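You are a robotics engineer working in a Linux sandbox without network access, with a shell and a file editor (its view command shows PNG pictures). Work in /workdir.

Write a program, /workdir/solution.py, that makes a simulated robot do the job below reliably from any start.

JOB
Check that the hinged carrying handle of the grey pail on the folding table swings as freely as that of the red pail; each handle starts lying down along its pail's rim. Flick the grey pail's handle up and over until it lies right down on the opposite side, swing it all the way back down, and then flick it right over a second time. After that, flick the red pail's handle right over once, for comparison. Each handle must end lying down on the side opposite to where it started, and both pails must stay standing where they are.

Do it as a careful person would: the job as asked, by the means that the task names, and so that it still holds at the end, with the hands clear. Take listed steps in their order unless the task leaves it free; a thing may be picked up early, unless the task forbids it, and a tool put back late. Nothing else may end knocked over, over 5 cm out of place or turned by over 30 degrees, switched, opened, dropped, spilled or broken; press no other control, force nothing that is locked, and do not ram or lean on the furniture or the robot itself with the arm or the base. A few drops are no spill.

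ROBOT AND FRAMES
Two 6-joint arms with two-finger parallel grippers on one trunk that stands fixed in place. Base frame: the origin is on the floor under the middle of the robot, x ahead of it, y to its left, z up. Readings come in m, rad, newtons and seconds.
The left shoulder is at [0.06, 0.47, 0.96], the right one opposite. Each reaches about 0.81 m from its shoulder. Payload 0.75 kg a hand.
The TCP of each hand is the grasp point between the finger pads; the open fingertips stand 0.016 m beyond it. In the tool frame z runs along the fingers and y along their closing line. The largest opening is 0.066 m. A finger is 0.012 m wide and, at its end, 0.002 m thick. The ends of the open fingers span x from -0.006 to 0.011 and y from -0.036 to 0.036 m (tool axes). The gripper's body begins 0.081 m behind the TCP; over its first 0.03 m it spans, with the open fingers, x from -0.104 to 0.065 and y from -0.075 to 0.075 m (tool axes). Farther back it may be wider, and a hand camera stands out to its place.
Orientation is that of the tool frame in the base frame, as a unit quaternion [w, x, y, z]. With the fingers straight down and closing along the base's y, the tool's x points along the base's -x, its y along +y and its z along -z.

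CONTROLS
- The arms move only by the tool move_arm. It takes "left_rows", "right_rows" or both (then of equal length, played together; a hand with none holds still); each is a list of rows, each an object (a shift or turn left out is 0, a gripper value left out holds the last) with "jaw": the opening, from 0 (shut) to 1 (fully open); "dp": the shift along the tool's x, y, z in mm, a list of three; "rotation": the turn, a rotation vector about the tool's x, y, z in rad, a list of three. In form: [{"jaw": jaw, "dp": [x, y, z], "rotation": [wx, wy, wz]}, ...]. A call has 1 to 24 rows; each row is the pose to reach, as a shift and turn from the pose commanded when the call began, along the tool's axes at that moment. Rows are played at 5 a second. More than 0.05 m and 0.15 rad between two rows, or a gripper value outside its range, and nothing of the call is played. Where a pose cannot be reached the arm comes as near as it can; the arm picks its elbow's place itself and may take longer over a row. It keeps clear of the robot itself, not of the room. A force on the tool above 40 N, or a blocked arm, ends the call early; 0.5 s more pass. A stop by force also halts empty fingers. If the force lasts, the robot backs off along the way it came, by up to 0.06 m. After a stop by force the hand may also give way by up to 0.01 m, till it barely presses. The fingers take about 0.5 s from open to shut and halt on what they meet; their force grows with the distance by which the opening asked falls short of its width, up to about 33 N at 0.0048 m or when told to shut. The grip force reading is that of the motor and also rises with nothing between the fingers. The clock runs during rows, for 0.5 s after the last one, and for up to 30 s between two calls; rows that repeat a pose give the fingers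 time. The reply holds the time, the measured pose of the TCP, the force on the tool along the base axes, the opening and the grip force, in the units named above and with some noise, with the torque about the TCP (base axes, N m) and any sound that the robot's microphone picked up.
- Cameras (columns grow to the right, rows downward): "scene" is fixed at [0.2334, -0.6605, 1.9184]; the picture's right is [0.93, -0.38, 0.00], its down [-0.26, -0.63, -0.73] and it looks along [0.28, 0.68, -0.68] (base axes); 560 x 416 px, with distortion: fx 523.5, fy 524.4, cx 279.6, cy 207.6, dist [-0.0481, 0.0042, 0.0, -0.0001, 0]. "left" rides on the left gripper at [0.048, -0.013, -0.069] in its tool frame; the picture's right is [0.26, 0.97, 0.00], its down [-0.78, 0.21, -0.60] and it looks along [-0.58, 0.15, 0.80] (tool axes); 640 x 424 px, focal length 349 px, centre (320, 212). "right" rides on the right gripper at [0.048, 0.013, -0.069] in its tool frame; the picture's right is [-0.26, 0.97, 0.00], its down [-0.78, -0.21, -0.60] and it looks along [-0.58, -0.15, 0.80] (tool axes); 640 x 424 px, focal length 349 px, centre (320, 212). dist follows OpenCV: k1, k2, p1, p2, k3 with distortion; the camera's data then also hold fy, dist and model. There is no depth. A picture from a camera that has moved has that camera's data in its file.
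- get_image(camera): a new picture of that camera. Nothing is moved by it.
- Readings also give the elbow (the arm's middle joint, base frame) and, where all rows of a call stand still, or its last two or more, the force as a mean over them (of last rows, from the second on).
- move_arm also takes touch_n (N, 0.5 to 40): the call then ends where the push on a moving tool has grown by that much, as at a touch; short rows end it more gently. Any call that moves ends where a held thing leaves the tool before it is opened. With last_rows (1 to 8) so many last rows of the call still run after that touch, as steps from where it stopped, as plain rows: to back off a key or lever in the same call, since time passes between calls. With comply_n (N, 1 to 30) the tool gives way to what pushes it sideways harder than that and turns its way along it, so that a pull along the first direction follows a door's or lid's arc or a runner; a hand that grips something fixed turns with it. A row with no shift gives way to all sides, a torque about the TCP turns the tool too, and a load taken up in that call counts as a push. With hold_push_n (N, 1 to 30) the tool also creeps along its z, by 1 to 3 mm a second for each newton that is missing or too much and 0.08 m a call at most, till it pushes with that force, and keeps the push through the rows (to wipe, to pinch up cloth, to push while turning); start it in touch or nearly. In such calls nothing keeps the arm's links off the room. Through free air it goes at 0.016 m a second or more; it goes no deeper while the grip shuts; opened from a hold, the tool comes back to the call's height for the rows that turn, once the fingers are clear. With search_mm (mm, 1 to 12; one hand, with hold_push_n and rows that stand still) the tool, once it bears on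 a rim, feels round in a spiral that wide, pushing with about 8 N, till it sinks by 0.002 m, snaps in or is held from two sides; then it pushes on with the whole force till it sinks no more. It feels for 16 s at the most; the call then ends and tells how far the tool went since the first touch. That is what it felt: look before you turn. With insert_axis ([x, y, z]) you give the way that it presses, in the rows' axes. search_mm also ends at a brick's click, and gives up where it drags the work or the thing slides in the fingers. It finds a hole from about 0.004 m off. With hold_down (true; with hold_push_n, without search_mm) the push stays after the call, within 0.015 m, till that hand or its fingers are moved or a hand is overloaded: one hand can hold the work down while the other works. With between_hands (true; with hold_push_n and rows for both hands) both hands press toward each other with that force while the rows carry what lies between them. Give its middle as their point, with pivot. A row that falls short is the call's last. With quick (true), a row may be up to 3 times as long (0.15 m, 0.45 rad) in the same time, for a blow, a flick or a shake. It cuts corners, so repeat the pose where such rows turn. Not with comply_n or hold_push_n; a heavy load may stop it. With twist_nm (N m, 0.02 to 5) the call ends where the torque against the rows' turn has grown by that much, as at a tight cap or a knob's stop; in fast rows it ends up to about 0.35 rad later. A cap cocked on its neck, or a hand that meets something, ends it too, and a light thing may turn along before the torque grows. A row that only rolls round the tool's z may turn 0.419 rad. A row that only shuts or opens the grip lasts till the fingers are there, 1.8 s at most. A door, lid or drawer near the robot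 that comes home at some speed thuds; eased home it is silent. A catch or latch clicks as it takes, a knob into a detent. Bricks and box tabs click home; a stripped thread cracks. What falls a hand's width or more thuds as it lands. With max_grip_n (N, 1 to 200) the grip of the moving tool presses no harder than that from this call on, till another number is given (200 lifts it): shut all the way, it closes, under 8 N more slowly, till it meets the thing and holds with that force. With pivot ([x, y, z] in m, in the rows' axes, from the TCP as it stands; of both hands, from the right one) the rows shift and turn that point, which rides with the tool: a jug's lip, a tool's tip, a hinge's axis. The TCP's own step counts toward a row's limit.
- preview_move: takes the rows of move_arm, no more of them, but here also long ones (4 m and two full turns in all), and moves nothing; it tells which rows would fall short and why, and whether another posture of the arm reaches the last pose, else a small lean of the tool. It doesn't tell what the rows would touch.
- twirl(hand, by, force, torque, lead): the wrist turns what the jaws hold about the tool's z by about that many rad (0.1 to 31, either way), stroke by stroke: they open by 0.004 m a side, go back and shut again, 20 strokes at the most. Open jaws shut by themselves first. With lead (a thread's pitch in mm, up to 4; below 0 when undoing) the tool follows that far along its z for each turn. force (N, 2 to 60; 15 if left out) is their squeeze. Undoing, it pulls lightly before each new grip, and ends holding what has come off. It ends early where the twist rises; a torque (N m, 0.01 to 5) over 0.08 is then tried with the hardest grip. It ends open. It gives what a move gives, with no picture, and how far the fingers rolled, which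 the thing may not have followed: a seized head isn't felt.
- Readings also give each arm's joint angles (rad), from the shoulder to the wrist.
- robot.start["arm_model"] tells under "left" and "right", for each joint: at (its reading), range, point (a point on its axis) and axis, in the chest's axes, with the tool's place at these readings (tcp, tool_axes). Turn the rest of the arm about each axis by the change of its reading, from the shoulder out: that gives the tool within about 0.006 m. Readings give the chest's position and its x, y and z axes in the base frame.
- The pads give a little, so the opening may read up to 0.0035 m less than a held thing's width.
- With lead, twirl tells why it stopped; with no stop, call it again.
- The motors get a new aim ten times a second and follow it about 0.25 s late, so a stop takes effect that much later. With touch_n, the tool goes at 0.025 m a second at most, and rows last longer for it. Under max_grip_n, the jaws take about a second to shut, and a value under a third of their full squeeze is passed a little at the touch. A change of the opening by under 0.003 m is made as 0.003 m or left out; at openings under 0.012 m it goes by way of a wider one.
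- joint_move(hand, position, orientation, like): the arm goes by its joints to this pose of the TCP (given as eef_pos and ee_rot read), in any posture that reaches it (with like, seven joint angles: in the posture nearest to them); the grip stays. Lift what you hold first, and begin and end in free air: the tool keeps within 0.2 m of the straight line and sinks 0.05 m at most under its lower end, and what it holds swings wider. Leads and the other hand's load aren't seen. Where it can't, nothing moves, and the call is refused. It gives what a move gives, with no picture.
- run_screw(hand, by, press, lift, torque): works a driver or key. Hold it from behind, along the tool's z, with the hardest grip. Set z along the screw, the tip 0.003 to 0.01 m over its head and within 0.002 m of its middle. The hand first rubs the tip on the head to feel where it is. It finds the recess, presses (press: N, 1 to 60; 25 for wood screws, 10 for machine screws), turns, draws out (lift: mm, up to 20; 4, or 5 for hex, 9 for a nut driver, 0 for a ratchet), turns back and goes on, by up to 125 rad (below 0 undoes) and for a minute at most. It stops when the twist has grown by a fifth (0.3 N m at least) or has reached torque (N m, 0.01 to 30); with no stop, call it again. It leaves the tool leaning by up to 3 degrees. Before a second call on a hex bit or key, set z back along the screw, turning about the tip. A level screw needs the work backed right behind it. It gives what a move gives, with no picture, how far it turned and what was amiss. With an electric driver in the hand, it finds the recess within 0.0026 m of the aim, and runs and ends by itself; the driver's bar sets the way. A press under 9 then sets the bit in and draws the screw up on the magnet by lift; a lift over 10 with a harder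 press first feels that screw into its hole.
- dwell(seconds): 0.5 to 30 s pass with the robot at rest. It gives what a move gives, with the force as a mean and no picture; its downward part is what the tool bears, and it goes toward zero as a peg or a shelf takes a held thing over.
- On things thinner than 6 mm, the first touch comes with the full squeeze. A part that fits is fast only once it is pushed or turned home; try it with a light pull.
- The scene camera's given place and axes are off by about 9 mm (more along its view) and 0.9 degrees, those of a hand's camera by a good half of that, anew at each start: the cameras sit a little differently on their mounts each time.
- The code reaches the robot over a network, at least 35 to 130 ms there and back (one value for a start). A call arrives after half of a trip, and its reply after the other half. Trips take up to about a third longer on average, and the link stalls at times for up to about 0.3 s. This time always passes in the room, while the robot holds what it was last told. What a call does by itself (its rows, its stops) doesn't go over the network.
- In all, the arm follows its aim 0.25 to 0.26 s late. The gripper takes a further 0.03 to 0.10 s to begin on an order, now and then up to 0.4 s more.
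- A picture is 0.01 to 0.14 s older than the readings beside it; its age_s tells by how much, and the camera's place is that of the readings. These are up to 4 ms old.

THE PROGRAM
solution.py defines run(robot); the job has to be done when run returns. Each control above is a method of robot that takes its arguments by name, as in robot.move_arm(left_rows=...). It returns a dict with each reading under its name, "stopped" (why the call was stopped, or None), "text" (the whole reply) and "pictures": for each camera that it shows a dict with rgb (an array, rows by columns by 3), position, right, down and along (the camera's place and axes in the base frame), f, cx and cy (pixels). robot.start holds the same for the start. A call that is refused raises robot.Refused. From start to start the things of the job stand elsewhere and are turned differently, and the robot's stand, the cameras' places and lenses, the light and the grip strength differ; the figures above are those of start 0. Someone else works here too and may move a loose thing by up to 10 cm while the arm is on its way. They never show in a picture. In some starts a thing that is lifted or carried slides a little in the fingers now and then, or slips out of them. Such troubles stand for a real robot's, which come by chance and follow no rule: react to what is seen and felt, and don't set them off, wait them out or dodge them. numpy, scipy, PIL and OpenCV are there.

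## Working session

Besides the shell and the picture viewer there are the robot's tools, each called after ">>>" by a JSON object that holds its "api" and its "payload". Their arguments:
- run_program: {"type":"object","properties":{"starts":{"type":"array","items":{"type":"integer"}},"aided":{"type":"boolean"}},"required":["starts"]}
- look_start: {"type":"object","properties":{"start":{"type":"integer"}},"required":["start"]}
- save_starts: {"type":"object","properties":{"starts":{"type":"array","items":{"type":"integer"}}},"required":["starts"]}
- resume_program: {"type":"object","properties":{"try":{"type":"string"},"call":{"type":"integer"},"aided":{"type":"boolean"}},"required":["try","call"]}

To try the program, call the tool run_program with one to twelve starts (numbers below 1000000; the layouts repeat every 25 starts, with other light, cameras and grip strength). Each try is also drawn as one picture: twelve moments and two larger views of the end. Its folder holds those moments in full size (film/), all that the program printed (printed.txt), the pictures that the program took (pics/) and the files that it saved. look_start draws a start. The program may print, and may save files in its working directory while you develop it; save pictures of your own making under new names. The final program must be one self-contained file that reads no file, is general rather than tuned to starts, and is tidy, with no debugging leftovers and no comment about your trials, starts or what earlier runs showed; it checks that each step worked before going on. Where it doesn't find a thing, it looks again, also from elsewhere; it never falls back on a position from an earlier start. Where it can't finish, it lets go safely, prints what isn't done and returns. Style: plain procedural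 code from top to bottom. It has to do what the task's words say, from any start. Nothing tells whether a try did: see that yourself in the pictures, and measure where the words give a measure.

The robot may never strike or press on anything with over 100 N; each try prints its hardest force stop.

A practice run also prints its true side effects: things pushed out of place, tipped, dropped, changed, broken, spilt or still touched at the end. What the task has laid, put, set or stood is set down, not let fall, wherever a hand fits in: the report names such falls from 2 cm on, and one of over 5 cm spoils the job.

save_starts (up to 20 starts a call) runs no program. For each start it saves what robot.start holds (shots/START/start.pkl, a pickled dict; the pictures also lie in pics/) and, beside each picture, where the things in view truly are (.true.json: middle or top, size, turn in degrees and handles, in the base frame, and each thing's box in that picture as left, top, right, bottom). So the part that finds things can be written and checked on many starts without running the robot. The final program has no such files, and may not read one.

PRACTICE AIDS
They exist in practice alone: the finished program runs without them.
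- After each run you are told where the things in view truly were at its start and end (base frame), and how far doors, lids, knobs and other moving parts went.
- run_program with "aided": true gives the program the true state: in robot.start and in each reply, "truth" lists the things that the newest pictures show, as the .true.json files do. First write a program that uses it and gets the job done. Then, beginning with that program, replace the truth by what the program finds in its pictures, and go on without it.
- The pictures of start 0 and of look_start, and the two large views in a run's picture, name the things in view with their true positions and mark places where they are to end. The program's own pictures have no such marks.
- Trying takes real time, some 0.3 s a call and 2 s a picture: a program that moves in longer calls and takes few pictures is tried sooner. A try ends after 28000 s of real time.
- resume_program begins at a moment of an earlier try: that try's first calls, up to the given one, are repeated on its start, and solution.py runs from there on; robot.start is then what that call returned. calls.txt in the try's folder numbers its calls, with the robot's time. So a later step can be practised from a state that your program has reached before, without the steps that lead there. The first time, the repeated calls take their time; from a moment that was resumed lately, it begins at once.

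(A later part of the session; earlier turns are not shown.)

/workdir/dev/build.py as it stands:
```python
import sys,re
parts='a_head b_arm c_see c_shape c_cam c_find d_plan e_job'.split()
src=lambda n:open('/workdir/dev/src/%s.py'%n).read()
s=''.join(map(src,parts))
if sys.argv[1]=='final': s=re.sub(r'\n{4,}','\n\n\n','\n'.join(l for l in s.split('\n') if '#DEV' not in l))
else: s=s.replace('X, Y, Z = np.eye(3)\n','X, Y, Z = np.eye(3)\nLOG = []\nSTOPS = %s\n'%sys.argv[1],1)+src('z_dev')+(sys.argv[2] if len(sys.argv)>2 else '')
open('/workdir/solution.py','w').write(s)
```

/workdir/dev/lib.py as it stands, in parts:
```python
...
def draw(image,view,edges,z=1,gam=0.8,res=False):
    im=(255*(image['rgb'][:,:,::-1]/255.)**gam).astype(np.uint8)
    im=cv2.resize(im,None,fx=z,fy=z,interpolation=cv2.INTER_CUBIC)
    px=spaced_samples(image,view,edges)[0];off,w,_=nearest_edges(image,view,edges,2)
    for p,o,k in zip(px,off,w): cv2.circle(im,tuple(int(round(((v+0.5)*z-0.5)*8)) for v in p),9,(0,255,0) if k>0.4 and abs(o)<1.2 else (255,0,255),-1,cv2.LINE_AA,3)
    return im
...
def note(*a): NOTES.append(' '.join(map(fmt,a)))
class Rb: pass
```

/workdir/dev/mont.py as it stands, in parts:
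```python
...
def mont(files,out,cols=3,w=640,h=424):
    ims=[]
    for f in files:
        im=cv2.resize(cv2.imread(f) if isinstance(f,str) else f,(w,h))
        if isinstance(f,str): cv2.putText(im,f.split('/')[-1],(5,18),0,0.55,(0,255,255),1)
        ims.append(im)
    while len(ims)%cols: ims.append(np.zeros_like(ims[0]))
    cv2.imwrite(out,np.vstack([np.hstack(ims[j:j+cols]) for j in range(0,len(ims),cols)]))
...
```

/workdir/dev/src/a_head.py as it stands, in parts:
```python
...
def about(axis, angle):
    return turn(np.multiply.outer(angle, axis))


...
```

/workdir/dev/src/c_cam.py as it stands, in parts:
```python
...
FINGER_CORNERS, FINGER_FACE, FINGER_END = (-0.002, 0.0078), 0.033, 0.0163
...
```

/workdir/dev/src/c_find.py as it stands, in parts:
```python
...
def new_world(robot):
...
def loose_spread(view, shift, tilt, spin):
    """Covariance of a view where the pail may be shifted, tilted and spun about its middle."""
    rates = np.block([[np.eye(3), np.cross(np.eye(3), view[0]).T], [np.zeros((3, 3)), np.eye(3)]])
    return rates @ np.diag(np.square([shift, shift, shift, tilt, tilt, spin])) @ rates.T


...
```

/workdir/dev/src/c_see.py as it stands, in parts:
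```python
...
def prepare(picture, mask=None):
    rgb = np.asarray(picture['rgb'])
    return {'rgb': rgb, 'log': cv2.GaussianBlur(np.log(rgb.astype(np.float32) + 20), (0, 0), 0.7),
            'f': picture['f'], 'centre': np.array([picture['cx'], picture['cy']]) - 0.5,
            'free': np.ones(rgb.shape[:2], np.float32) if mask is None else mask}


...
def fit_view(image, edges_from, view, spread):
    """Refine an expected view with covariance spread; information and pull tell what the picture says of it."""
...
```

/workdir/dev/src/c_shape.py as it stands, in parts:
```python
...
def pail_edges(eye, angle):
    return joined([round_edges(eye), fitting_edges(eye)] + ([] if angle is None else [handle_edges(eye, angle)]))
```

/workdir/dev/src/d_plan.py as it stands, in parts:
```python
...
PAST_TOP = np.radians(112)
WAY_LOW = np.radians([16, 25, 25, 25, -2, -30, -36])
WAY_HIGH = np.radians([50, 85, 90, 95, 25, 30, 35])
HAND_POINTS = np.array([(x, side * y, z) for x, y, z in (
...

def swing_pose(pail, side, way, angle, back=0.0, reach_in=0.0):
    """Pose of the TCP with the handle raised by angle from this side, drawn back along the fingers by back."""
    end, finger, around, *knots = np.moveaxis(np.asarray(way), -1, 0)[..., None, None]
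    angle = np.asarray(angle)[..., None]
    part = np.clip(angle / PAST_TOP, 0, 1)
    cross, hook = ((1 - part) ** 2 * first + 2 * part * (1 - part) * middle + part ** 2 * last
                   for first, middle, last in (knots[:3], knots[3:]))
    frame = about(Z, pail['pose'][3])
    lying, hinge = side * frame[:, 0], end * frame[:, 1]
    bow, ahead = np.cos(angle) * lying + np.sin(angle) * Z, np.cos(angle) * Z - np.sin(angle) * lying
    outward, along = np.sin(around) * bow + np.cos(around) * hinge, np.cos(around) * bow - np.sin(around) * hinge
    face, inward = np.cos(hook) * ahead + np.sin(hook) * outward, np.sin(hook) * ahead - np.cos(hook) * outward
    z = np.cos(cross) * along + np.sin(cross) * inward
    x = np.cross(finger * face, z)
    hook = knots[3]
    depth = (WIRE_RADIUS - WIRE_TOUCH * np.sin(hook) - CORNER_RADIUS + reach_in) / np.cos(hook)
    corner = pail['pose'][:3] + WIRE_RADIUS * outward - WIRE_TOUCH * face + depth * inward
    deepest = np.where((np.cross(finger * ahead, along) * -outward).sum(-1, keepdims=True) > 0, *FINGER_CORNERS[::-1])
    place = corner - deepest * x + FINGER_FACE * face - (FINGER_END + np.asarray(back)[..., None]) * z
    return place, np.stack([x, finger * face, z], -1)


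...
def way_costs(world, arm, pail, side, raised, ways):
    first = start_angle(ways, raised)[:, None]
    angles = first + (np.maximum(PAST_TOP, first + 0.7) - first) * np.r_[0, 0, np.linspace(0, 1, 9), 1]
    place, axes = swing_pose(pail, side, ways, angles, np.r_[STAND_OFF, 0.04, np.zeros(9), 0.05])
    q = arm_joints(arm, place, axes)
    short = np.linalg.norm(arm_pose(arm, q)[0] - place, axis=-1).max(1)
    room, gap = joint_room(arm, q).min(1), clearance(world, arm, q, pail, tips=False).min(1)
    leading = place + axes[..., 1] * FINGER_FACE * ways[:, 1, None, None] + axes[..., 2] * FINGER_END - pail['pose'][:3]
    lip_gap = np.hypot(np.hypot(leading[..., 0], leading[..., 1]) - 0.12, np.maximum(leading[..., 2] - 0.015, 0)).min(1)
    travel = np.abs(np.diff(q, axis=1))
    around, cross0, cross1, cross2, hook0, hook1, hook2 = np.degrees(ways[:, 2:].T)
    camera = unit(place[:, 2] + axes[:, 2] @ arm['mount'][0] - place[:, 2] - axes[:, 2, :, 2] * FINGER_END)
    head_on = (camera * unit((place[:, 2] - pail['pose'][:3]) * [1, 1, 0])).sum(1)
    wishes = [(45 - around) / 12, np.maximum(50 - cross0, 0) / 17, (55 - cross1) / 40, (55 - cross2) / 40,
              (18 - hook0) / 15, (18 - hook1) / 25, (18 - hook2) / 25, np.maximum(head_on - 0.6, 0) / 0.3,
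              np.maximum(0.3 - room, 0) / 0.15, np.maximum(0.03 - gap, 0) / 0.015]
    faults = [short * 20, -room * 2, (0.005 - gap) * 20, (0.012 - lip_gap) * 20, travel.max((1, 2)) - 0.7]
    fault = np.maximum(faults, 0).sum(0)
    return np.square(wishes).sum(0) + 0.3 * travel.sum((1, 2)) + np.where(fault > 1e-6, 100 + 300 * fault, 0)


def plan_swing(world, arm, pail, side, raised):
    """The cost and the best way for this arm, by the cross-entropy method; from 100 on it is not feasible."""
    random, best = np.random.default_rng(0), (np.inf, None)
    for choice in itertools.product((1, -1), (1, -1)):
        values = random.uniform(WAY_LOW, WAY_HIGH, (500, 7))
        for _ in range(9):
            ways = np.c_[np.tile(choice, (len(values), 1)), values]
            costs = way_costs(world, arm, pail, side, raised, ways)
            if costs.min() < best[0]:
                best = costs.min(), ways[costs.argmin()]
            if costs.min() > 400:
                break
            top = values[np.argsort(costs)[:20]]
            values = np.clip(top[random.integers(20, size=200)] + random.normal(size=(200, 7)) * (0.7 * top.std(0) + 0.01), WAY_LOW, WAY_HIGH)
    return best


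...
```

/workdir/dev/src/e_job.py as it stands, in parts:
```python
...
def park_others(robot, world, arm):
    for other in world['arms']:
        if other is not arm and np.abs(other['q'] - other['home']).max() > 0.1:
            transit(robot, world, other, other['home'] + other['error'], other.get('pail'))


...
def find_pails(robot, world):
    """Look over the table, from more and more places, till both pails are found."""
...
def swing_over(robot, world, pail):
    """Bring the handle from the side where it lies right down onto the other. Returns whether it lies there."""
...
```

```bash
cd /workdir; ls runs/017_start0 runs/017_start0/pics | head -120; grep -v '^round' runs/017_start0/notes.txt | tail -60 | cut -c1-260
```

```text
runs/017_start0:
calls.txt
film
film.png
log.pkl
notes.txt
pics
printed.txt
solution.py

runs/017_start0/pics:
000_left.json
000_left.png
000_right.json
000_right.png
000_scene.json
000_scene.png
004_left.json
004_left.png
007_left.json
007_left.png
011_left.json
011_left.png
013_left.json
013_left.png
016_left.json
016_left.png
018_left.json
018_left.png
021_left.json
021_left.png
023_left.json
023_left.png
026_left.json
026_left.png
028_left.json
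028_left.png
034_left.json
034_left.png
038_left.json
038_left.png
041_left.json
041_left.png
043_left.json
043_left.png
045_left.json
045_left.png
048_left.json
048_left.png
050_left.json
050_left.png
053_left.json
053_left.png
055_left.json
055_left.png
062_left.json
062_left.png
068_left.json
068_left.png
070_left.json
070_left.png
072_left.json
072_left.png
075_left.json
075_left.png
077_left.json
077_left.png
080_left.json
080_left.png
082_left.json
082_left.png
084_left.json
084_left.png
089_left.json
089_left.png
094_right.json
094_right.png
101_right.json
101_right.png
106_right.json
106_right.png
110_right.json
110_right.png
112_right.json
112_right.png
114_right.json
114_right.png
116_right.json
116_right.png
118_right.json
118_right.png
121_right.json
121_right.png
123_right.json
123_right.png
125_right.json
125_right.png
130_right.json
130_right.png
134_right.json
134_right.png
136_right.json
136_right.png
138_right.json
138_right.png
140_right.json
140_right.png
142_right.json
142_right.png
145_right.json
145_right.png
147_right.json
147_right.png
149_right.json
149_right.png
154_right.json
154_right.png
#27 grey l arc80 ekf r122.0 z88.7 drv[-2.1 -0.5 -0. ] | true 79.0 [0.509, 0.082, 1.1] 58
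transit left lack 0.000 gap 0.039 ends 0.039 0.090
turn ((58 46.3 0.275) (22 36.5 0.247) (82 36.3 0.235))
angle 182.0 4.4 ends -1.895 4.4 mid -0.858
inspect chi 0.267
#28 grey l inspect s0.27 T51 u0 a182.0 pose [0.515 0.083 1.102] 57.9 err [ -2.  -0.  -5.   9. -16. -30.] | true 183.0 [0.509, 0.082, 1.1] 58
PLAN red 1 right (1249.5 3.0) [-1.  1.] [39. 48. 45. 59. 11. 16.  7.]
transit left lack -0.030 gap 0.090 ends 0.090 0.208
transit right lack -0.005 gap 0.065 ends 0.112 0.065
turn ((4 59.4 0.266) (-91 40.8 0.200) (-176 39.9 0.206))
angle -3.0 5.3 ends 5.3 -5.2 mid -3.4
inspect chi 3.8
#29 red r inspect s0.26 T59 u0 a-3.0 pose [ 0.554 -0.27   1.101] -0.1 err [-23.   0.  -0.  -3. -17.  49.] | true -3.0 [0.55, -0.26, 1.1] 0
transit right lack -0.008 gap 0.068 ends 0.092 0.068
turn ((-3 44.1 0.262) (24 27.8 0.201) (-36 20.9 0.178))
angle 3.0 1.872 ends 0.171 -7.4 mid -2.2
inspect chi 1.184
#30 red r inspect s0.25 T45 u0 a3.0 pose [ 0.559 -0.268  1.1  ] -1.0 err [-14.   1.  -2.  -9. -27.  70.] | true -3.0 [0.55, -0.26, 1.1] 0
PLAN red 1 right (1196.4 3.5) [-1.  1.] [39. 44. 42. 59. 14. 12.  2.]
transit right lack 0.069 gap -0.009 ends 0.065 0.059
transit right lack -0.005 gap 0.065 ends 0.065 0.121
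turn ((-1 46.8 0.260) (-32 33.1 0.211) (-13 32.6 0.212))
angle -3.0 7.4 ends 7.4 -4.6 mid -3.4
inspect chi 0.075
#31 red r inspect s0.26 T54 u0 a-3.0 pose [ 0.56  -0.268  1.1  ] -1.2 err [-14.   1.  -1.  -8. -27.  71.] | true -3.0 [0.55, -0.26, 1.1] 0
PLAN red 1 right (1201.4 3.6) [-1.  1.] [38. 46. 45. 62. 12. 12.  3.]
transit right lack -0.000 gap 0.060 ends 0.125 0.060
#32 red r track s0.27 T28 u5 a-3.0 ekf r194.1 z-23.6 fit r193.9 z-23.9 drv[ 0.2 -1.4  3.5] | true -3.0 [0.55, -0.26, 1.1] 0
#33 red r track s0.29 T32 u2 a-3.0 ekf r149.4 z-20.7 fit r149.2 z-20.7 drv[-1.1  0.2 -0.6] | true -3.0 [0.55, -0.26, 1.1] 0
#34 red r track s0.28 T33 u1 a-3.0 ekf r131.5 z-16.4 fit r131.5 z-16.3 drv[ 0.1 -0.1  0.1] | true -3.0 [0.55, -0.26, 1.1] 0
#35 red r track s0.28 T35 u1 a-3.0 ekf r121.1 z-15.9 fit r121.2 z-15.8 drv[ 0.7  0.1 -1.5] | true -3.0 [0.55, -0.26, 1.1] 0
#36 red r lift s0.24 T32 u1 a11.0 ekf r120.4 z13.1 fit r121.5 z11.7 drv[-0.   0.3 -2. ] | true 10.5 [0.549, -0.259, 1.1] -1
heights (12 11 11 12 9 13 12 11 12 7 6 9 8 8 11 14 9 12 13 23 27 32 25 19 20 16 10 8 2 5)
height 14.8
#37 red r arc30 ekf r122.8 z38.5 drv[ 0.9 -0.   2.6] | true 31.3 [0.55, -0.26, 1.1] 0
#38 red r arc55 ekf r121.5 z60.1 drv[ 0.5  0.3 -0.2] | true 49.8 [0.546, -0.261, 1.1] -2
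#39 red r arc80 ekf r121.6 z74.1 drv[-3.9 -0.3  0.1] | true 55.5 [0.528, -0.265, 1.1] -15
transit right lack 0.000 gap 0.042 ends 0.042 0.085
turn ((-27 46.3 0.243) (33 42.7 0.230) (8 32.1 0.204))
angle -3.0 11.8 ends 11.8 -2.4 mid -2.4
inspect chi 111.6
#40 red r inspect s0.24 T58 u0 a-3.0 pose [ 0.512 -0.263  1.1  ] -29.0 err [-14.   3.  -4.  -9. -27.  70.] | true -3.0 [0.503, -0.255, 1.1] -29
PLAN red 1 right (1569.0 1.612) [-1.  1.] [43. 59. 51. 54. 13. 19. 21.]
transit right lack 0.000 gap 0.048 ends 0.101 0.048
#41 red r track s0.25 T19 u2 a-3.0 ekf r199.1 z-34.9 fit r199.0 z-34.8 drv[ 0.8  0.3 -1. ] | true -3.0 [0.503, -0.255, 1.1] -29
#42 red r track s0.29 T31 u2 a-3.0 ekf r154.3 z-23.4 fit r154.1 z-23.3 drv[-1.  -0.2  0. ] | true -3.0 [0.503, -0.255, 1.1] -29
#43 red r track s0.26 T30 u1 a-3.0 ekf r133.6 z-16.4 fit r133.5 z-16.4 drv[-0.5 -0.7  1.8] | true -3.0 [0.503, -0.255, 1.1] -29
#44 red r track s0.22 T23 u1 a-3.0 ekf r120.5 z-14.9 fit r120.5 z-14.9 drv[ 0.1  0.1 -0.3] | true -3.0 [0.503, -0.255, 1.1] -29
#45 red r lift s0.28 T38 u3 a9.9 ekf r120.8 z12.3 fit r118.1 z11.1 drv[ 1.   0.  -3.1] | true 9.3 [0.502, -0.256, 1.1] -29
heights (18 20 17 19 20 18 19 21 22 17 16 16 20 19 16 13 13 18 20 30 33 38 36 22 18 20 19 13 14 11)
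height 14.7
#46 red r arc30 ekf r121.0 z37.9 drv[ 0.9 -0.1 -1.7] | true 27.4 [0.502, -0.256, 1.1] -29
#47 red r arc55 ekf r122.4 z68.0 drv[ 0.6 -0.2  1.4] | true 53.1 [0.501, -0.256, 1.1] -30
#48 red r arc80 ekf r121.0 z81.2 drv[-1.1  1.2  0.3] | true 75.0 [0.498, -0.256, 1.1] -32
transit right lack 0.000 gap 0.036 ends 0.036 0.102
turn ((-33 47.6 0.253) (12 33.2 0.207) (-69 30.8 0.199))
angle 183.0 5.8 ends -5.8 5.8 mid -0.239
inspect chi 1.326
#49 red r inspect s0.25 T54 u0 a183.0 pose [ 0.508 -0.262  1.101] -32.9 err [-12.   1.  -4. -10. -25.  72.] | true 183.0 [0.498, -0.256, 1.1] -32
transit right lack -0.042 gap 0.102 ends 0.102 0.118
```

```bash
cd /workdir/dev; cat mont.py; cat > v1.py <<'E'
import pickle,sys,cv2,numpy as np
run=sys.argv[1]; idx=[int(a) for a in sys.argv[2:]]
L=pickle.load(open('/workdir/runs/%s/log.pkl'%run,'rb'))
P=[l for l in L if l['kind']=='pic']
ims=[]
for i in idx:
    im=np.array(P[i]['P']['rgb'])[:,:,::-1].copy()
    im=(255*(im/255.)**0.75).astype(np.uint8)
    cv2.putText(im,'#%d'%i,(5,20),0,0.6,(0,255,255),2)
    ims.append(im)
while len(ims)%2: ims.append(0*ims[0])
cv2.imwrite('/tmp/v.png',np.vstack([np.hstack(ims[k:k+2]) for k in range(0,len(ims),2)]))
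E
python v1.py 017_start0 37 38 39 46 47 48
```

```text
import sys,cv2,numpy as np,glob
def mont(files,out,cols=3,w=640,h=424):
    ims=[]
    for f in files:
        im=cv2.resize(cv2.imread(f) if isinstance(f,str) else f,(w,h))
        if isinstance(f,str): cv2.putText(im,f.split('/')[-1],(5,18),0,0.55,(0,255,255),1)
        ims.append(im)
    while len(ims)%cols: ims.append(np.zeros_like(ims[0]))
    cv2.imwrite(out,np.vstack([np.hstack(ims[j:j+cols]) for j in range(0,len(ims),cols)]))
if __name__=='__main__': mont(sys.argv[3:],sys.argv[1],int(sys.argv[2]))
```

View /tmp/v.png

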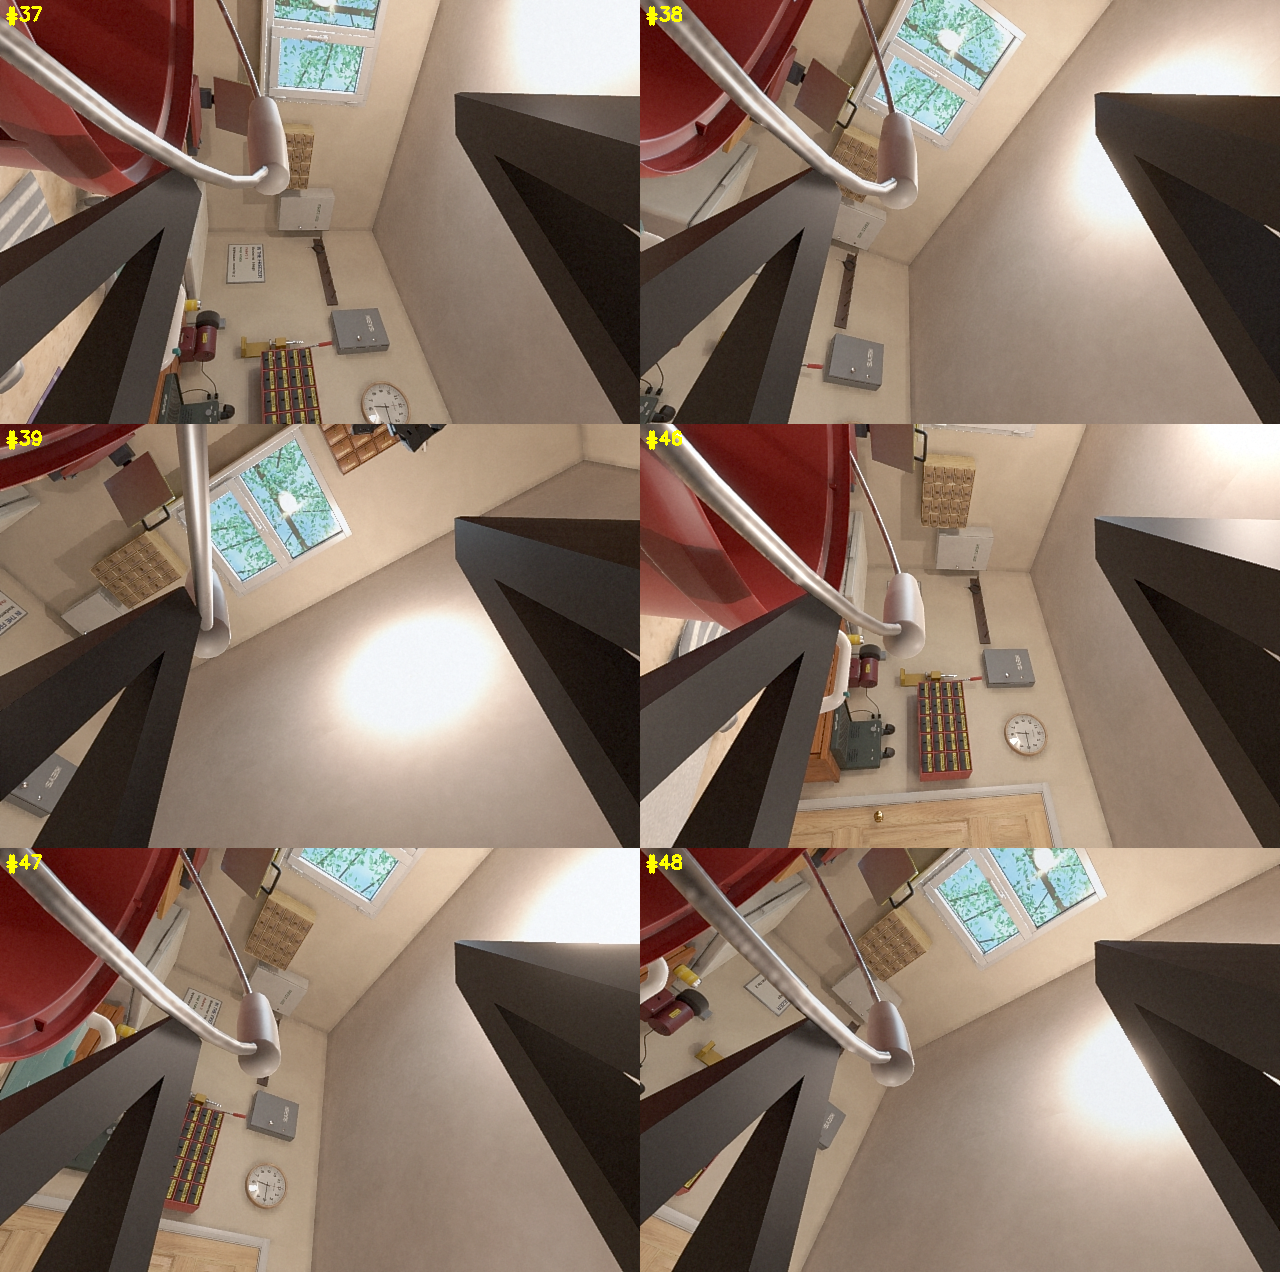

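```bash
cd /workdir/dev; cat src/c_see.py src/c_cam.py; grep -v '^round' ../runs/017_start0/notes.txt | grep -E 'PLAN|arc|lift|inspect s' | head -32 | cut -c1-200
```

```text
# ---------------------------------------------------------------- fitting edges to a picture
# Edges are points with their tangents and lengths. A view is the camera's place and axes in their frame.


def prepare(picture, mask=None):
    rgb = np.asarray(picture['rgb'])
    return {'rgb': rgb, 'log': cv2.GaussianBlur(np.log(rgb.astype(np.float32) + 20), (0, 0), 0.7),
            'f': picture['f'], 'centre': np.array([picture['cx'], picture['cy']]) - 0.5,
            'free': np.ones(rgb.shape[:2], np.float32) if mask is None else mask}


def project(image, view, points):
    seen = (points - view[0]) @ view[1]
    return image['f'] * seen[..., :2] / np.maximum(seen[..., 2:], 0.005) + image['centre']


def pick(plane, pixels):
    flat = pixels.reshape(len(pixels), -1, 2).astype(np.float32)
    return cv2.remap(plane, flat, None, cv2.INTER_LINEAR).reshape(pixels.shape[:-1] + plane.shape[2:])


def shifted(view, step):
    return view[0] + step[:3], turn(step[3:]) @ view[1]


def step_between(view, other):
    return np.r_[other[0] - view[0], rotvec(other[1] @ view[1].T)]


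def spaced_samples(image, view, edges):
    """Visible edge points about 7 px apart: pixels, normals, and how a step of the view shifts them."""
    points, tangents, lengths = edges
    rays = points - view[0]
    planes = np.cross(tangents, rays)
    depth, pixels = np.maximum(rays @ view[1][:, 2], 0.005), project(image, view, points)
    normals = planes @ view[1][:, :2]
    size = np.linalg.norm(normals, axis=1) + 1e-9
    run = lengths * image['f'] * size / depth ** 2 * (depth > 0.03) * (pick(image['free'], pixels) > 0.9)
    keep = np.diff(np.floor(np.cumsum(run) / 7), prepend=0) > 0
    rates = -(image['f'] / depth / size)[:, None] * np.c_[planes, np.cross(rays, planes)]
    return pixels[keep], (normals / size[:, None])[keep], rates[keep]


def colour_slope(change):
    grey = change.mean(-1)
    return np.sqrt(grey ** 2 + 4 * ((change - grey[..., None]) ** 2).sum(-1))


def edge_profiles(image, pixels, normals, reach):
    """How much the picture looks like a sharp edge at each offset along the normals, from 0 to 1."""
    line = pixels[:, None] + np.arange(-reach - 1, reach + 2)[:, None] * normals[:, None]
    along = normals[:, None, ::-1] * [1, -1]
    colours = np.mean([pick(image['log'], line + k * along) for k in (-2.3, 0, 2.3)], 0)
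    free = pick(image['free'], line) > 0.9
    change = (colours[:, 2:] - colours[:, :-2]) / 2 * (free[:, 2:] & free[:, :-2])[..., None]
    linked = (np.linalg.norm(np.diff(pixels, axis=0), axis=1) < 14) & ((normals[1:] * normals[:-1]).sum(1) > 0.9)
    for _ in range(3):
        flow = np.diff(change, axis=0) * linked[:, None, None] / 3
        change[:-1] += flow
        change[1:] -= flow
    slope = np.maximum(change[..., 0], 0) / 3 if image.get('dark') else colour_slope(change)
    return slope / (slope + 0.008 + gaussian_filter1d(slope, 4, axis=1, mode='nearest'))


def search_view(image, edges_from, view, root, start):
    """Random search, coarse to fine, over steps root @ u of the view, where u is a standard normal."""
    here = shifted(view, root @ start)
    pixels, normals, rates = spaced_samples(image, here, edges_from(here[0]))
    if len(pixels) < 20:
        return start
    rates = rates @ root
    reach = int(min(3 * np.linalg.norm(rates, axis=1).max() + 8, 70))
    profiles = edge_profiles(image, pixels, normals, reach)
    profiles -= gaussian_filter1d(profiles, 4, axis=1, mode='nearest')
    rows, random = np.arange(len(pixels)) * (2 * reach + 1), np.random.default_rng(0)
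    tries = np.r_[[start], random.normal(size=(3000, 6))]
    for blur, keep in ((5, 150), (3.5, 100), (2.5, 60), (1.5, 40), (1, 20), (0.7, 1)):
        soft = gaussian_filter1d(maximum_filter1d(profiles, max(2 * int(blur) - 1, 1), axis=1), 0.6 * blur, axis=1)
        soft[:, [0, -1]] = soft.mean()
        offsets = np.clip(np.rint((tries - start) @ rates.T).astype(int) + reach, 0, 2 * reach)
        best = tries[np.argsort(0.3 * (tries ** 2).sum(1) - soft.ravel()[offsets + rows].sum(1))[:keep]]
        scatter = np.linalg.cholesky(np.linalg.inv(4 * rates.T @ rates / len(rates) / blur ** 2 + 2 * np.eye(6)))
        tries = np.r_[best, best[random.integers(keep, size=2500)] + random.normal(size=(2500, 6)) @ scatter.T]
    return best[0]


def nearest_edges(image, view, edges, reach):
    """For each sample the offset and the weight of the best edge within reach, and its rates."""
    pixels, normals, rates = spaced_samples(image, view, edges)
    if not len(pixels):
        return np.zeros(1), np.zeros(1), np.zeros((1, 6))
    profiles = edge_profiles(image, pixels, normals, reach + 6)[:, 5:-5]
    before, middle, after = profiles[:, :-2], profiles[:, 1:-1], profiles[:, 2:]
    offsets, peak = np.arange(-reach, reach + 1), (middle >= before) & (middle > after)
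    best = np.arange(len(pixels)), (peak * middle * np.exp(-(offsets / reach) ** 2)).argmax(1)
    part = (before - after) / 2 / np.minimum(before - 2 * middle + after, -1e-6)
    return (offsets + part.clip(-0.5, 0.5))[best], (peak * np.clip(2.5 * middle - 0.5, 0, 1))[best], rates


def evidence(image, view, edges, slack=1):
    """How much better the edges match where they are than a little aside: a log odds, and the mean."""
    pixels, normals, _ = spaced_samples(image, view, edges)
    if not len(pixels):
        return 0.0, 0.0
    profiles = maximum_filter1d(edge_profiles(image, pixels, normals, 12), 2 * slack + 1, axis=1)
    total = (profiles[:, 12] - profiles[:, np.r_[2:9, 16:23]].mean(1)).sum()
    return total - 0.1 * len(pixels), total / max(len(pixels), 60)


def fit_view(image, edges_from, view, spread):
    """Refine an expected view with covariance spread; information and pull tell what the picture says of it."""
    root, u = np.linalg.cholesky(spread), np.zeros(6)
    for _ in range(2):
        u = search_view(image, edges_from, view, root, u)
    for reach in (4, 3, 3, 2, 2):
        here = shifted(view, root @ u)
        offsets, strength, rates = nearest_edges(image, here, edges_from(here[0]), reach)
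        for _ in range(3):
            weights = strength / (1 + (offsets / (0.4 * reach)) ** 2) / 5
            information = rates.T @ (rates * weights[:, None])
            change = np.linalg.solve(root.T @ information @ root + np.eye(6), root.T @ rates.T @ (weights * offsets) - u)
            u, offsets = u + change, offsets - rates @ root @ change
    here = shifted(view, root @ u)
    total, score = evidence(image, here, edges_from(here[0]))
    return {'view': here, 'information': information, 'pull': rates.T @ (weights * offsets),
            'total': total, 'score': score, 'surprise': u @ u}


def line_edge(start, end, count):
    start, end = np.asarray(start, float), np.asarray(end, float)
    return (start + np.outer((np.arange(count) + 0.5) / count, end - start), np.tile(unit(end - start), (count, 1)),
            np.full(count, np.linalg.norm(end - start) / count))


def joined(parts):
    return tuple(np.concatenate(column) for column in zip(*parts))


# ---------------------------------------------------------------- the hand cameras
# The tips of the open fingers, in the tool frame.

FINGER_CORNERS, FINGER_FACE, FINGER_END = (-0.002, 0.0078), 0.033, 0.0163


def finger_outline(side):
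    """Corners of one finger's outline as its camera sees it: back, tip, front."""
    far, near = (np.array([x, side * FINGER_FACE, FINGER_END]) for x in FINGER_CORNERS)
    back = near + [0, side * 0.002, 0]
    return np.array([back + 0.075 * np.array([0.211, side * 0.416, -1]), back, near, far,
                     far + 0.12 * np.array([-0.35, side * 0.095, -1])])


def finger_edges(eye):
    parts = []
    for side in (1, -1):
        outline = finger_outline(side)
        for first, low, high in ((0, 0.6, 0.98), (2, 0.15, 0.85), (3, 0.02, 0.42)):
            span = outline[first + 1] - outline[first]
            points, tangents, lengths = line_edge(outline[first] + low * span, outline[first] + high * span, 50)
            parts.append((points, -side * tangents, lengths * (3 if first == 2 else 1)))
    return joined(parts)


def calibrate_camera(arm, pictures):
    """Find how the camera really sits on the hand from the fingers in its pictures."""
    image = prepare(pictures[0])
    image.update(log=np.mean([prepare(picture)['log'] for picture in pictures], 0), dark=True)
    fit = fit_view(image, finger_edges, arm['drawn mount'], np.diag(np.repeat([0.0055, 0.007], 3) ** 2))
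    arm['mount'], arm['mount score'] = fit['view'], fit['score']
    covered = np.zeros(image['free'].shape, np.uint8)
    for side in (1, -1):
        cv2.fillPoly(covered, [project(image, arm['mount'], finger_outline(side)).astype(np.int32)], 1)
    arm['free'] = 1 - cv2.dilate(covered, np.ones((7, 7))).astype(np.float32)

PLAN grey 1 left (2.5 1189.4) [ 1. -1.] [49. 72. 69. 66. 15. 21. 27.]
#1 grey l inspect s0.25 T51 u0 a-3.0 pose [0.52  0.077 1.1  ] 56.7 err [ -1.   0.  -1.   5. -15. -22.] | true -3.0 [0.515, 0.077, 1.1] 57
PLAN grey 1 left (2.5 1182.7) [ 1. -1.] [48. 74. 68. 69. 14. 17. 26.]
#6 grey l lift s0.24 T36 u2 a9.6 ekf r120.1 z14.1 fit r120.2 z14.2 drv[ 0.8 -0.3 -1.4] | true 10.0 [0.515, 0.077, 1.1] 57
#7 grey l arc30 ekf r119.4 z40.1 drv[-0.4 -1.1 -3.2] | true 27.4 [0.513, 0.076, 1.1] 59
#8 grey l arc55 ekf r120.9 z71.3 drv[ 0.4  0.5 -1.2] | true 52.2 [0.512, 0.077, 1.1] 59
#9 grey l arc80 ekf r123.4 z89.9 drv[-1.4  0.3  1.7] | true 77.4 [0.511, 0.078, 1.1] 60
#10 grey l inspect s0.27 T53 u0 a182.0 pose [0.516 0.078 1.102] 59.7 err [ -2.  -2.  -3.   8. -17. -30.] | true 183.0 [0.511, 0.077, 1.1] 60
PLAN grey -1 left (2.3 1409.0) [1. 1.] [38. 50. 51. 49. 15. 20. 24.]
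#15 grey l lift s0.23 T17 u3 a170.4 ekf r121.0 z12.7 fit r123.0 z11.6 drv[-0.2 -1.  -2.7] | true 170.2 [0.511, 0.077, 1.1] 61
#16 grey l arc30 ekf r121.4 z35.1 drv[-0.2 -0.6 -1.1] | true 153.5 [0.512, 0.077, 1.101] 60
#17 grey l arc55 ekf r122.8 z62.9 drv[-0.3  0.3  2. ] | true 126.3 [0.511, 0.078, 1.1] 60
#18 grey l arc80 ekf r123.1 z75.5 drv[-1.6 -0.7  1.3] | true 108.9 [0.512, 0.082, 1.1] 57
#19 grey l inspect s0.26 T55 u0 a-3.0 pose [0.517 0.083 1.102] 56.2 err [ -2.  -2.  -4.   9. -16. -29.] | true -3.0 [0.512, 0.082, 1.1] 57
PLAN grey 1 left (2.4 1250.3) [ 1. -1.] [48. 71. 64. 68. 14. 20. 28.]
#24 grey l lift s0.24 T35 u1 a9.0 ekf r121.5 z12.9 fit r122.5 z12.9 drv[ 1.3  1.1 -2.5] | true 9.2 [0.512, 0.083, 1.1] 56
#25 grey l arc30 ekf r120.8 z40.9 drv[ 0.3  0.4 -2.7] | true 27.8 [0.511, 0.082, 1.1] 57
#26 grey l arc55 ekf r120.8 z73.4 drv[-0.7 -1.2  0.3] | true 54.4 [0.51, 0.082, 1.1] 57
#27 grey l arc80 ekf r122.0 z88.7 drv[-2.1 -0.5 -0. ] | true 79.0 [0.509, 0.082, 1.1] 58
#28 grey l inspect s0.27 T51 u0 a182.0 pose [0.515 0.083 1.102] 57.9 err [ -2.  -0.  -5.   9. -16. -30.] | true 183.0 [0.509, 0.082, 1.1] 58
PLAN red 1 right (1249.5 3.0) [-1.  1.] [39. 48. 45. 59. 11. 16.  7.]
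#29 red r inspect s0.26 T59 u0 a-3.0 pose [ 0.554 -0.27   1.101] -0.1 err [-23.   0.  -0.  -3. -17.  49.] | true -3.0 [0.55, -0.26, 1.1] 0
#30 red r inspect s0.25 T45 u0 a3.0 pose [ 0.559 -0.268  1.1  ] -1.0 err [-14.   1.  -2.  -9. -27.  70.] | true -3.0 [0.55, -0.26, 1.1] 0
PLAN red 1 right (1196.4 3.5) [-1.  1.] [39. 44. 42. 59. 14. 12.  2.]
#31 red r inspect s0.26 T54 u0 a-3.0 pose [ 0.56  -0.268  1.1  ] -1.2 err [-14.   1.  -1.  -8. -27.  71.] | true -3.0 [0.55, -0.26, 1.1] 0
PLAN red 1 right (1201.4 3.6) [-1.  1.] [38. 46. 45. 62. 12. 12.  3.]
#36 red r lift s0.24 T32 u1 a11.0 ekf r120.4 z13.1 fit r121.5 z11.7 drv[-0.   0.3 -2. ] | true 10.5 [0.549, -0.259, 1.1] -1
#37 red r arc30 ekf r122.8 z38.5 drv[ 0.9 -0.   2.6] | true 31.3 [0.55, -0.26, 1.1] 0
#38 red r arc55 ekf r121.5 z60.1 drv[ 0.5  0.3 -0.2] | true 49.8 [0.546, -0.261, 1.1] -2
#39 red r arc80 ekf r121.6 z74.1 drv[-3.9 -0.3  0.1] | true 55.5 [0.528, -0.265, 1.1] -15
#40 red r inspect s0.24 T58 u0 a-3.0 pose [ 0.512 -0.263  1.1  ] -29.0 err [-14.   3.  -4.  -9. -27.  70.] | true -3.0 [0.503, -0.255, 1.1] -29
PLAN red 1 right (1569.0 1.612) [-1.  1.] [43. 59. 51. 54. 13. 19. 21.]
```

```bash
cd /workdir/dev; cat > w1.py <<'E'
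from lib import *
run=sys.argv[1]
L=pickle.load(open('/workdir/runs/%s/log.pkl'%run,'rb'))
P=[l for l in L if l['kind']=='pic']
S=L[0]['start']; rb=Rb(); rb.start=S
world=new_world(rb)
def tp(t):
    return np.array(t['pivot']), np.arctan2(t['axis'][1],t['axis'][0])-np.pi/2, np.radians(90-t['now'])
ims=[]
for i,l in enumerate(P):
    for f in l.get('fits',[]):
        if f['tag']=='track': t0=f['true']; way=f['way']
        if f['tag'][:3] not in('arc','lif') or not f['true']: continue
        arm=world['arms'][l['hand']=='right']
        p0,y0,_=tp(t0); p1,y1,a=tp(f['true'])
        v=f['ekf']; R0,R1=about(Z,y0),about(Z,y1)
        v=((R0@v[0]+p0-p1)@R1, R1.T@R0@v[1])
        im=prepare(l['P'],arm['free'])
        fit=fit_view(im,lambda e:pail_edges(e,a),v,loose_spread(v,0.002,0.015,0.015))
        txt='#%d %s th%.1f s%.2f'%(i,f['tag'],np.degrees(a),fit['score'])
        for w in (v,fit['view']):
            R=w[1]@l['mount'][1].T; p=w[0]-R@l['mount'][0]
            cs=[p+R@[x,-way[1]*FINGER_FACE,FINGER_END] for x in FINGER_CORNERS]
            bow=np.array([np.cos(a),0,np.sin(a)]); ah=np.array([-np.sin(a),0,np.cos(a)])*(1 if 90-t0['now']<90 else -1)
            txt+=' ||'
            for c in cs: txt+=' r%.1f al%.1f n%.1f'%(1e3*np.linalg.norm(c),np.degrees(np.arctan2(c@bow,abs(c[1]))),1e3*c@ah)
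        print(txt)
        if i in map(int,sys.argv[2:]): ims.append(draw(im,fit['view'],pail_edges(fit['view'][0],a)))
if ims: mont(ims,'/tmp/v.png',2)
E
python w1.py 017_start0 37 38 39 47
```

```text
#6 lift th10.0 s0.24 || r124.2 al52.3 n-2.1 r120.9 al47.9 n-1.5 || r123.8 al53.0 n-2.2 r120.5 al48.7 n-1.6
#7 arc30 th27.4 s0.28 || r123.2 al53.2 n-2.2 r119.8 al48.9 n-1.6 || r121.7 al53.3 n-1.9 r118.3 al48.9 n-1.4
#8 arc55 th52.2 s0.25 || r123.6 al54.2 n-2.6 r120.0 al49.9 n-2.1 || r122.2 al55.0 n-2.3 r118.4 al50.7 n-1.8
#9 arc80 th77.4 s0.24 || r125.0 al54.0 n-2.3 r121.0 al49.9 n-1.7 || r125.6 al53.7 n-2.3 r121.7 al49.6 n-1.6
#15 lift th170.2 s0.20 || r127.9 al41.4 n-1.2 r121.6 al38.0 n-0.1 || r128.6 al40.9 n-2.7 r122.3 al37.5 n-1.5
#16 arc30 th153.5 s0.18 || r128.3 al41.6 n-0.8 r122.1 al38.2 n0.5 || r128.4 al42.5 n-2.8 r122.2 al39.1 n-1.4
#17 arc55 th126.3 s0.22 || r129.0 al42.7 n-1.5 r122.8 al39.4 n0.3 || r127.7 al43.0 n-2.9 r121.4 al39.6 n-1.0
#18 arc80 th108.9 s0.28 || r129.0 al44.0 n-1.0 r122.6 al40.7 n-0.2 || r128.5 al43.8 n-2.5 r122.1 al40.4 n-1.6
#24 lift th9.2 s0.24 || r125.0 al52.4 n-2.3 r121.2 al48.2 n-1.6 || r125.4 al51.9 n-2.4 r121.7 al47.7 n-1.7
#25 arc30 th27.8 s0.28 || r124.5 al52.9 n-2.3 r120.6 al48.7 n-1.5 || r123.9 al52.4 n-2.2 r120.1 al48.2 n-1.5
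#26 arc55 th54.4 s0.24 || r124.2 al53.2 n-1.8 r120.1 al49.1 n-0.6 || r123.2 al54.4 n-2.5 r118.9 al50.3 n-1.3
#27 arc80 th79.0 s0.23 || r124.6 al52.9 n-2.7 r120.6 al48.7 n-1.5 || r125.5 al52.4 n-2.1 r121.6 al48.3 n-0.9
#36 lift th10.5 s0.24 || r129.4 al41.9 n-1.8 r122.5 al38.8 n-0.8 || r130.1 al41.1 n-2.6 r123.3 al37.9 n-1.7
#37 arc30 th31.3 s0.25 || r129.7 al42.1 n-3.5 r122.8 al39.0 n-2.0 || r129.9 al42.6 n-3.8 r123.0 al39.5 n-2.3
#38 arc55 th49.8 s0.28 || r129.1 al44.3 n-2.1 r122.3 al41.0 n-1.9 || r129.5 al45.3 n-2.6 r122.8 al42.0 n-2.4
#39 arc80 th55.5 s0.21 || r128.3 al52.6 n-0.6 r121.8 al49.7 n-4.2 || r127.6 al53.1 n-1.0 r121.1 al50.2 n-4.6
#45 lift th9.3 s0.28 || r126.3 al48.0 n-2.2 r120.7 al44.3 n-1.4 || r125.3 al49.4 n-3.3 r119.5 al45.7 n-2.5
#46 arc30 th27.4 s0.25 || r125.9 al47.6 n-1.7 r120.2 al43.9 n-0.6 || r126.6 al48.0 n-2.8 r120.8 al44.3 n-1.6
#47 arc55 th53.1 s0.26 || r127.6 al48.5 n-2.6 r121.6 al45.0 n-1.2 || r128.0 al48.3 n-2.6 r122.0 al44.8 n-1.3
#48 arc80 th75.0 s0.26 || r125.2 al48.7 n-2.3 r119.1 al45.1 n-1.3 || r125.9 al48.3 n-2.0 r119.9 al44.7 n-1.0
```

```bash
cd /workdir/dev; cp -r src src_v1; python - <<'E'
s=open('src/d_plan.py').read()
s=s.replace("WAY_LOW = np.radians([16, 25, 25, 25, -2, -30, -36])\nWAY_HIGH = np.radians([50, 85, 90, 95, 25, 30, 35])",
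"WAY_LOW = np.radians([16, 0, 0, 25, 25, 25, -2, -30, -36])\nWAY_HIGH = np.radians([60, 25, 35, 85, 90, 95, 25, 30, 35])")
s=s.replace("""    end, finger, around, *knots = np.moveaxis(np.asarray(way), -1, 0)[..., None, None]
    angle = np.asarray(angle)[..., None]
""","""    end, finger, _, _, _, *knots = np.moveaxis(np.asarray(way), -1, 0)[..., None, None]
    around, angle = place_on_wire(way, angle)[..., None], np.asarray(angle)[..., None]
""")
s=s.replace('''def swing_pose(''','''def place_on_wire(way, angle):
    """How far round from the hinge the finger touches the wire; it slides towards the roller as the handle rises."""
    first, early, late = np.moveaxis(np.asarray(way)[..., 2:5], -1, 0)[..., None]
    degrees = np.degrees(angle)
    return np.minimum(first + early * np.clip((degrees - 5) / 20, 0, 1) + late * np.clip((degrees - 25) / 30, 0, 1), WAY_HIGH[0])


def swing_pose(''')
s=s.replace("around, cross0, cross1, cross2, hook0, hook1, hook2 = np.degrees(ways[:, 2:].T)","around, early, late, cross0, cross1, cross2, hook0, hook1, hook2 = np.degrees(ways[:, 2:].T)")
s=s.replace("(500, 7)","(500, len(WAY_LOW))").replace("(200, 7)","(200, len(WAY_LOW))")
open('src/d_plan.py','w').write(s)
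E
cat > src/x_exp2.py <<'E'

def forced(robot, world, pail, lo, hi, stops):
    global STOPS
    STOPS = stops
    L, H = WAY_LOW.copy(), WAY_HIGH.copy()
    plan0 = globals()['plan_swing']
    def plan(world, arm, pail, side, raised):
        random, best = np.random.default_rng(0), (np.inf, None)
        l, h = L.copy(), H.copy(); l[:len(lo)] = np.radians(lo); h[:len(hi)] = np.radians(hi)
        for choice in itertools.product((1, -1), (1, -1)):
            values = random.uniform(l, h, (500, 9))
            for _ in range(9):
                ways = np.c_[np.tile(choice, (len(values), 1)), values]
                costs = way_costs(world, arm, pail, side, raised, ways)
                if costs.min() < best[0]: best = costs.min(), ways[costs.argmin()]
                if costs.min() > 400: break
                top = values[np.argsort(costs)[:20]]
                values = np.clip(top[random.integers(20, size=200)] + random.normal(size=(200, 9)) * (0.7 * top.std(0) + 0.01), l, h)
        return best
    globals()['plan_swing'] = plan
    note('=== EXP', pail['colour'], lo, hi)
    ok = swing_over(robot, world, pail)
    globals()['plan_swing'] = plan0
    note('=== result', ok)

def run0(robot):
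    world = new_world(robot)
    grey, red = world['pails']
    find_pails(robot, world)
    forced(robot, world, grey, (58, 0, 0), (58, 0, 0), [30, 55, 75, 85, 90, 95, 100, 105, 110])
    forced(robot, world, grey, (30, 10, 18), (30, 10, 18), [25, 40, 55, 80])
    forced(robot, world, grey, (28, 0, 0), (28, 0, 0), [25, 32, 40, 48])
    forced(robot, world, red, (38, 5, 15), (38, 5, 15), [25, 40, 55, 80])
    forced(robot, world, red, (58, 0, 0), (58, 0, 0), [30, 55, 75, 85, 90, 95, 100, 105, 110])
    park_others(robot, world, None)
E
python build.py "[]" "$(cat src/x_exp2.py)"; python -c "import sys; sys.path.insert(0,'/workdir'); import solution"; cat tplan.py
```

```text
from lib import *
def truths(n):
    T={}
    for cam in ('scene','left','right'):
        for k in (n,n+25,n+50):
            for t in json.load(open(f'/workdir/shots/{k}/pics/000_{cam}.true.json'))['things']: T[t['name']]=t
    return T
def mkworld(n):
    r=Rb();r.start=pickle.load(open(f'/workdir/shots/{n}/start.pkl','rb'));w=new_world(r);T=truths(n%25)
    for p in w['pails']: t=T[NAMES[p['colour']]];p['pose'][:]=np.r_[t['pivot'],np.arctan2(t['axis'][1],t['axis'][0])-np.pi/2];p['found']=True
    return w
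if __name__=='__main__':
  for n in range(int(sys.argv[1]),15,2):
    w=mkworld(n);g,r=w['pails']
    for nm,p,side in (('g+',g,1),('g-',g,-1),('r+',r,1)):
        t0=time.time();pl=[plan_swing(w,a,p,side,LYING) for a in w['arms']];k=int(pl[1][0]<pl[0][0]);c,way=pl[k];a=w['arms'][k]
        q=arm_joints(a,*swing_pose(p,side,way,np.linspace(-0.15,PAST_TOP,12)))
        print('%2d'%n,nm,'LR'[k],'%.1f/%.1f'%(c,pl[1-k][0]),way[:2].astype(int),np.degrees(way[2:]).round().astype(int),'bend %.2f room %.2f gap %.3f %.1fs'%(q[:,2].min(),joint_room(a,q).min(),clearance(w,a,q,p,False).min(),time.time()-t0),flush=True)
```

>>> {"api": "run_program", "payload": {"starts": [0], "aided": true}}

```text
start 0: the program ran to its end; ended at 531 s after 272 calls; force stops 0; side effects: well pail was pushed out of place; picture: runs/018_start0/film.png
truly, at the start (base frame, m): well pail handle middle [0.577, 0.174, 1.094], turned to 93.0 degrees (shut 93.0, open -93.0); flush pail handle middle [0.666, -0.26, 1.094], turned to 93.0 degrees (shut 93.0, open -93.0); flush pail middle [0.55, -0.26, 1.0], turned 90.0 degrees; soap bar drawer middle [0.485, -0.362, 0.776], slid to 0.0 (shut 0.0, open 0.27)
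truly, at the end (base frame, m): well pail handle middle [0.402, 0.143, 1.094], turned to 93.0 degrees (shut 93.0, open -93.0); flush pail handle middle [0.671, -0.249, 1.094], turned to 93.0 degrees (shut 93.0, open -93.0); flush pail middle [0.556, -0.26, 1.0], turned 95.0 degrees; soap bar drawer middle [0.485, -0.362, 0.776], slid to 0.0 (shut 0.0, open 0.27)
truly, parts that move: well pail handle turns from 93 (shut) to -93 (open) degrees: 93 at the start, -93 to 93 on the way, 93 at the end; flush pail handle turns from 93 (shut) to -93 (open) degrees: 93 at the start, -93 to 93 on the way, 93 at the end; soap bar drawer slides from 0 (shut) to 270 (open) mm: 0 at the start, 0 to 0 on the way, 0 at the end; moth block drawer slides from 0 (shut) to 270 (open) mm: 0 at the start, 0 to 0 on the way, 0 at the end
```

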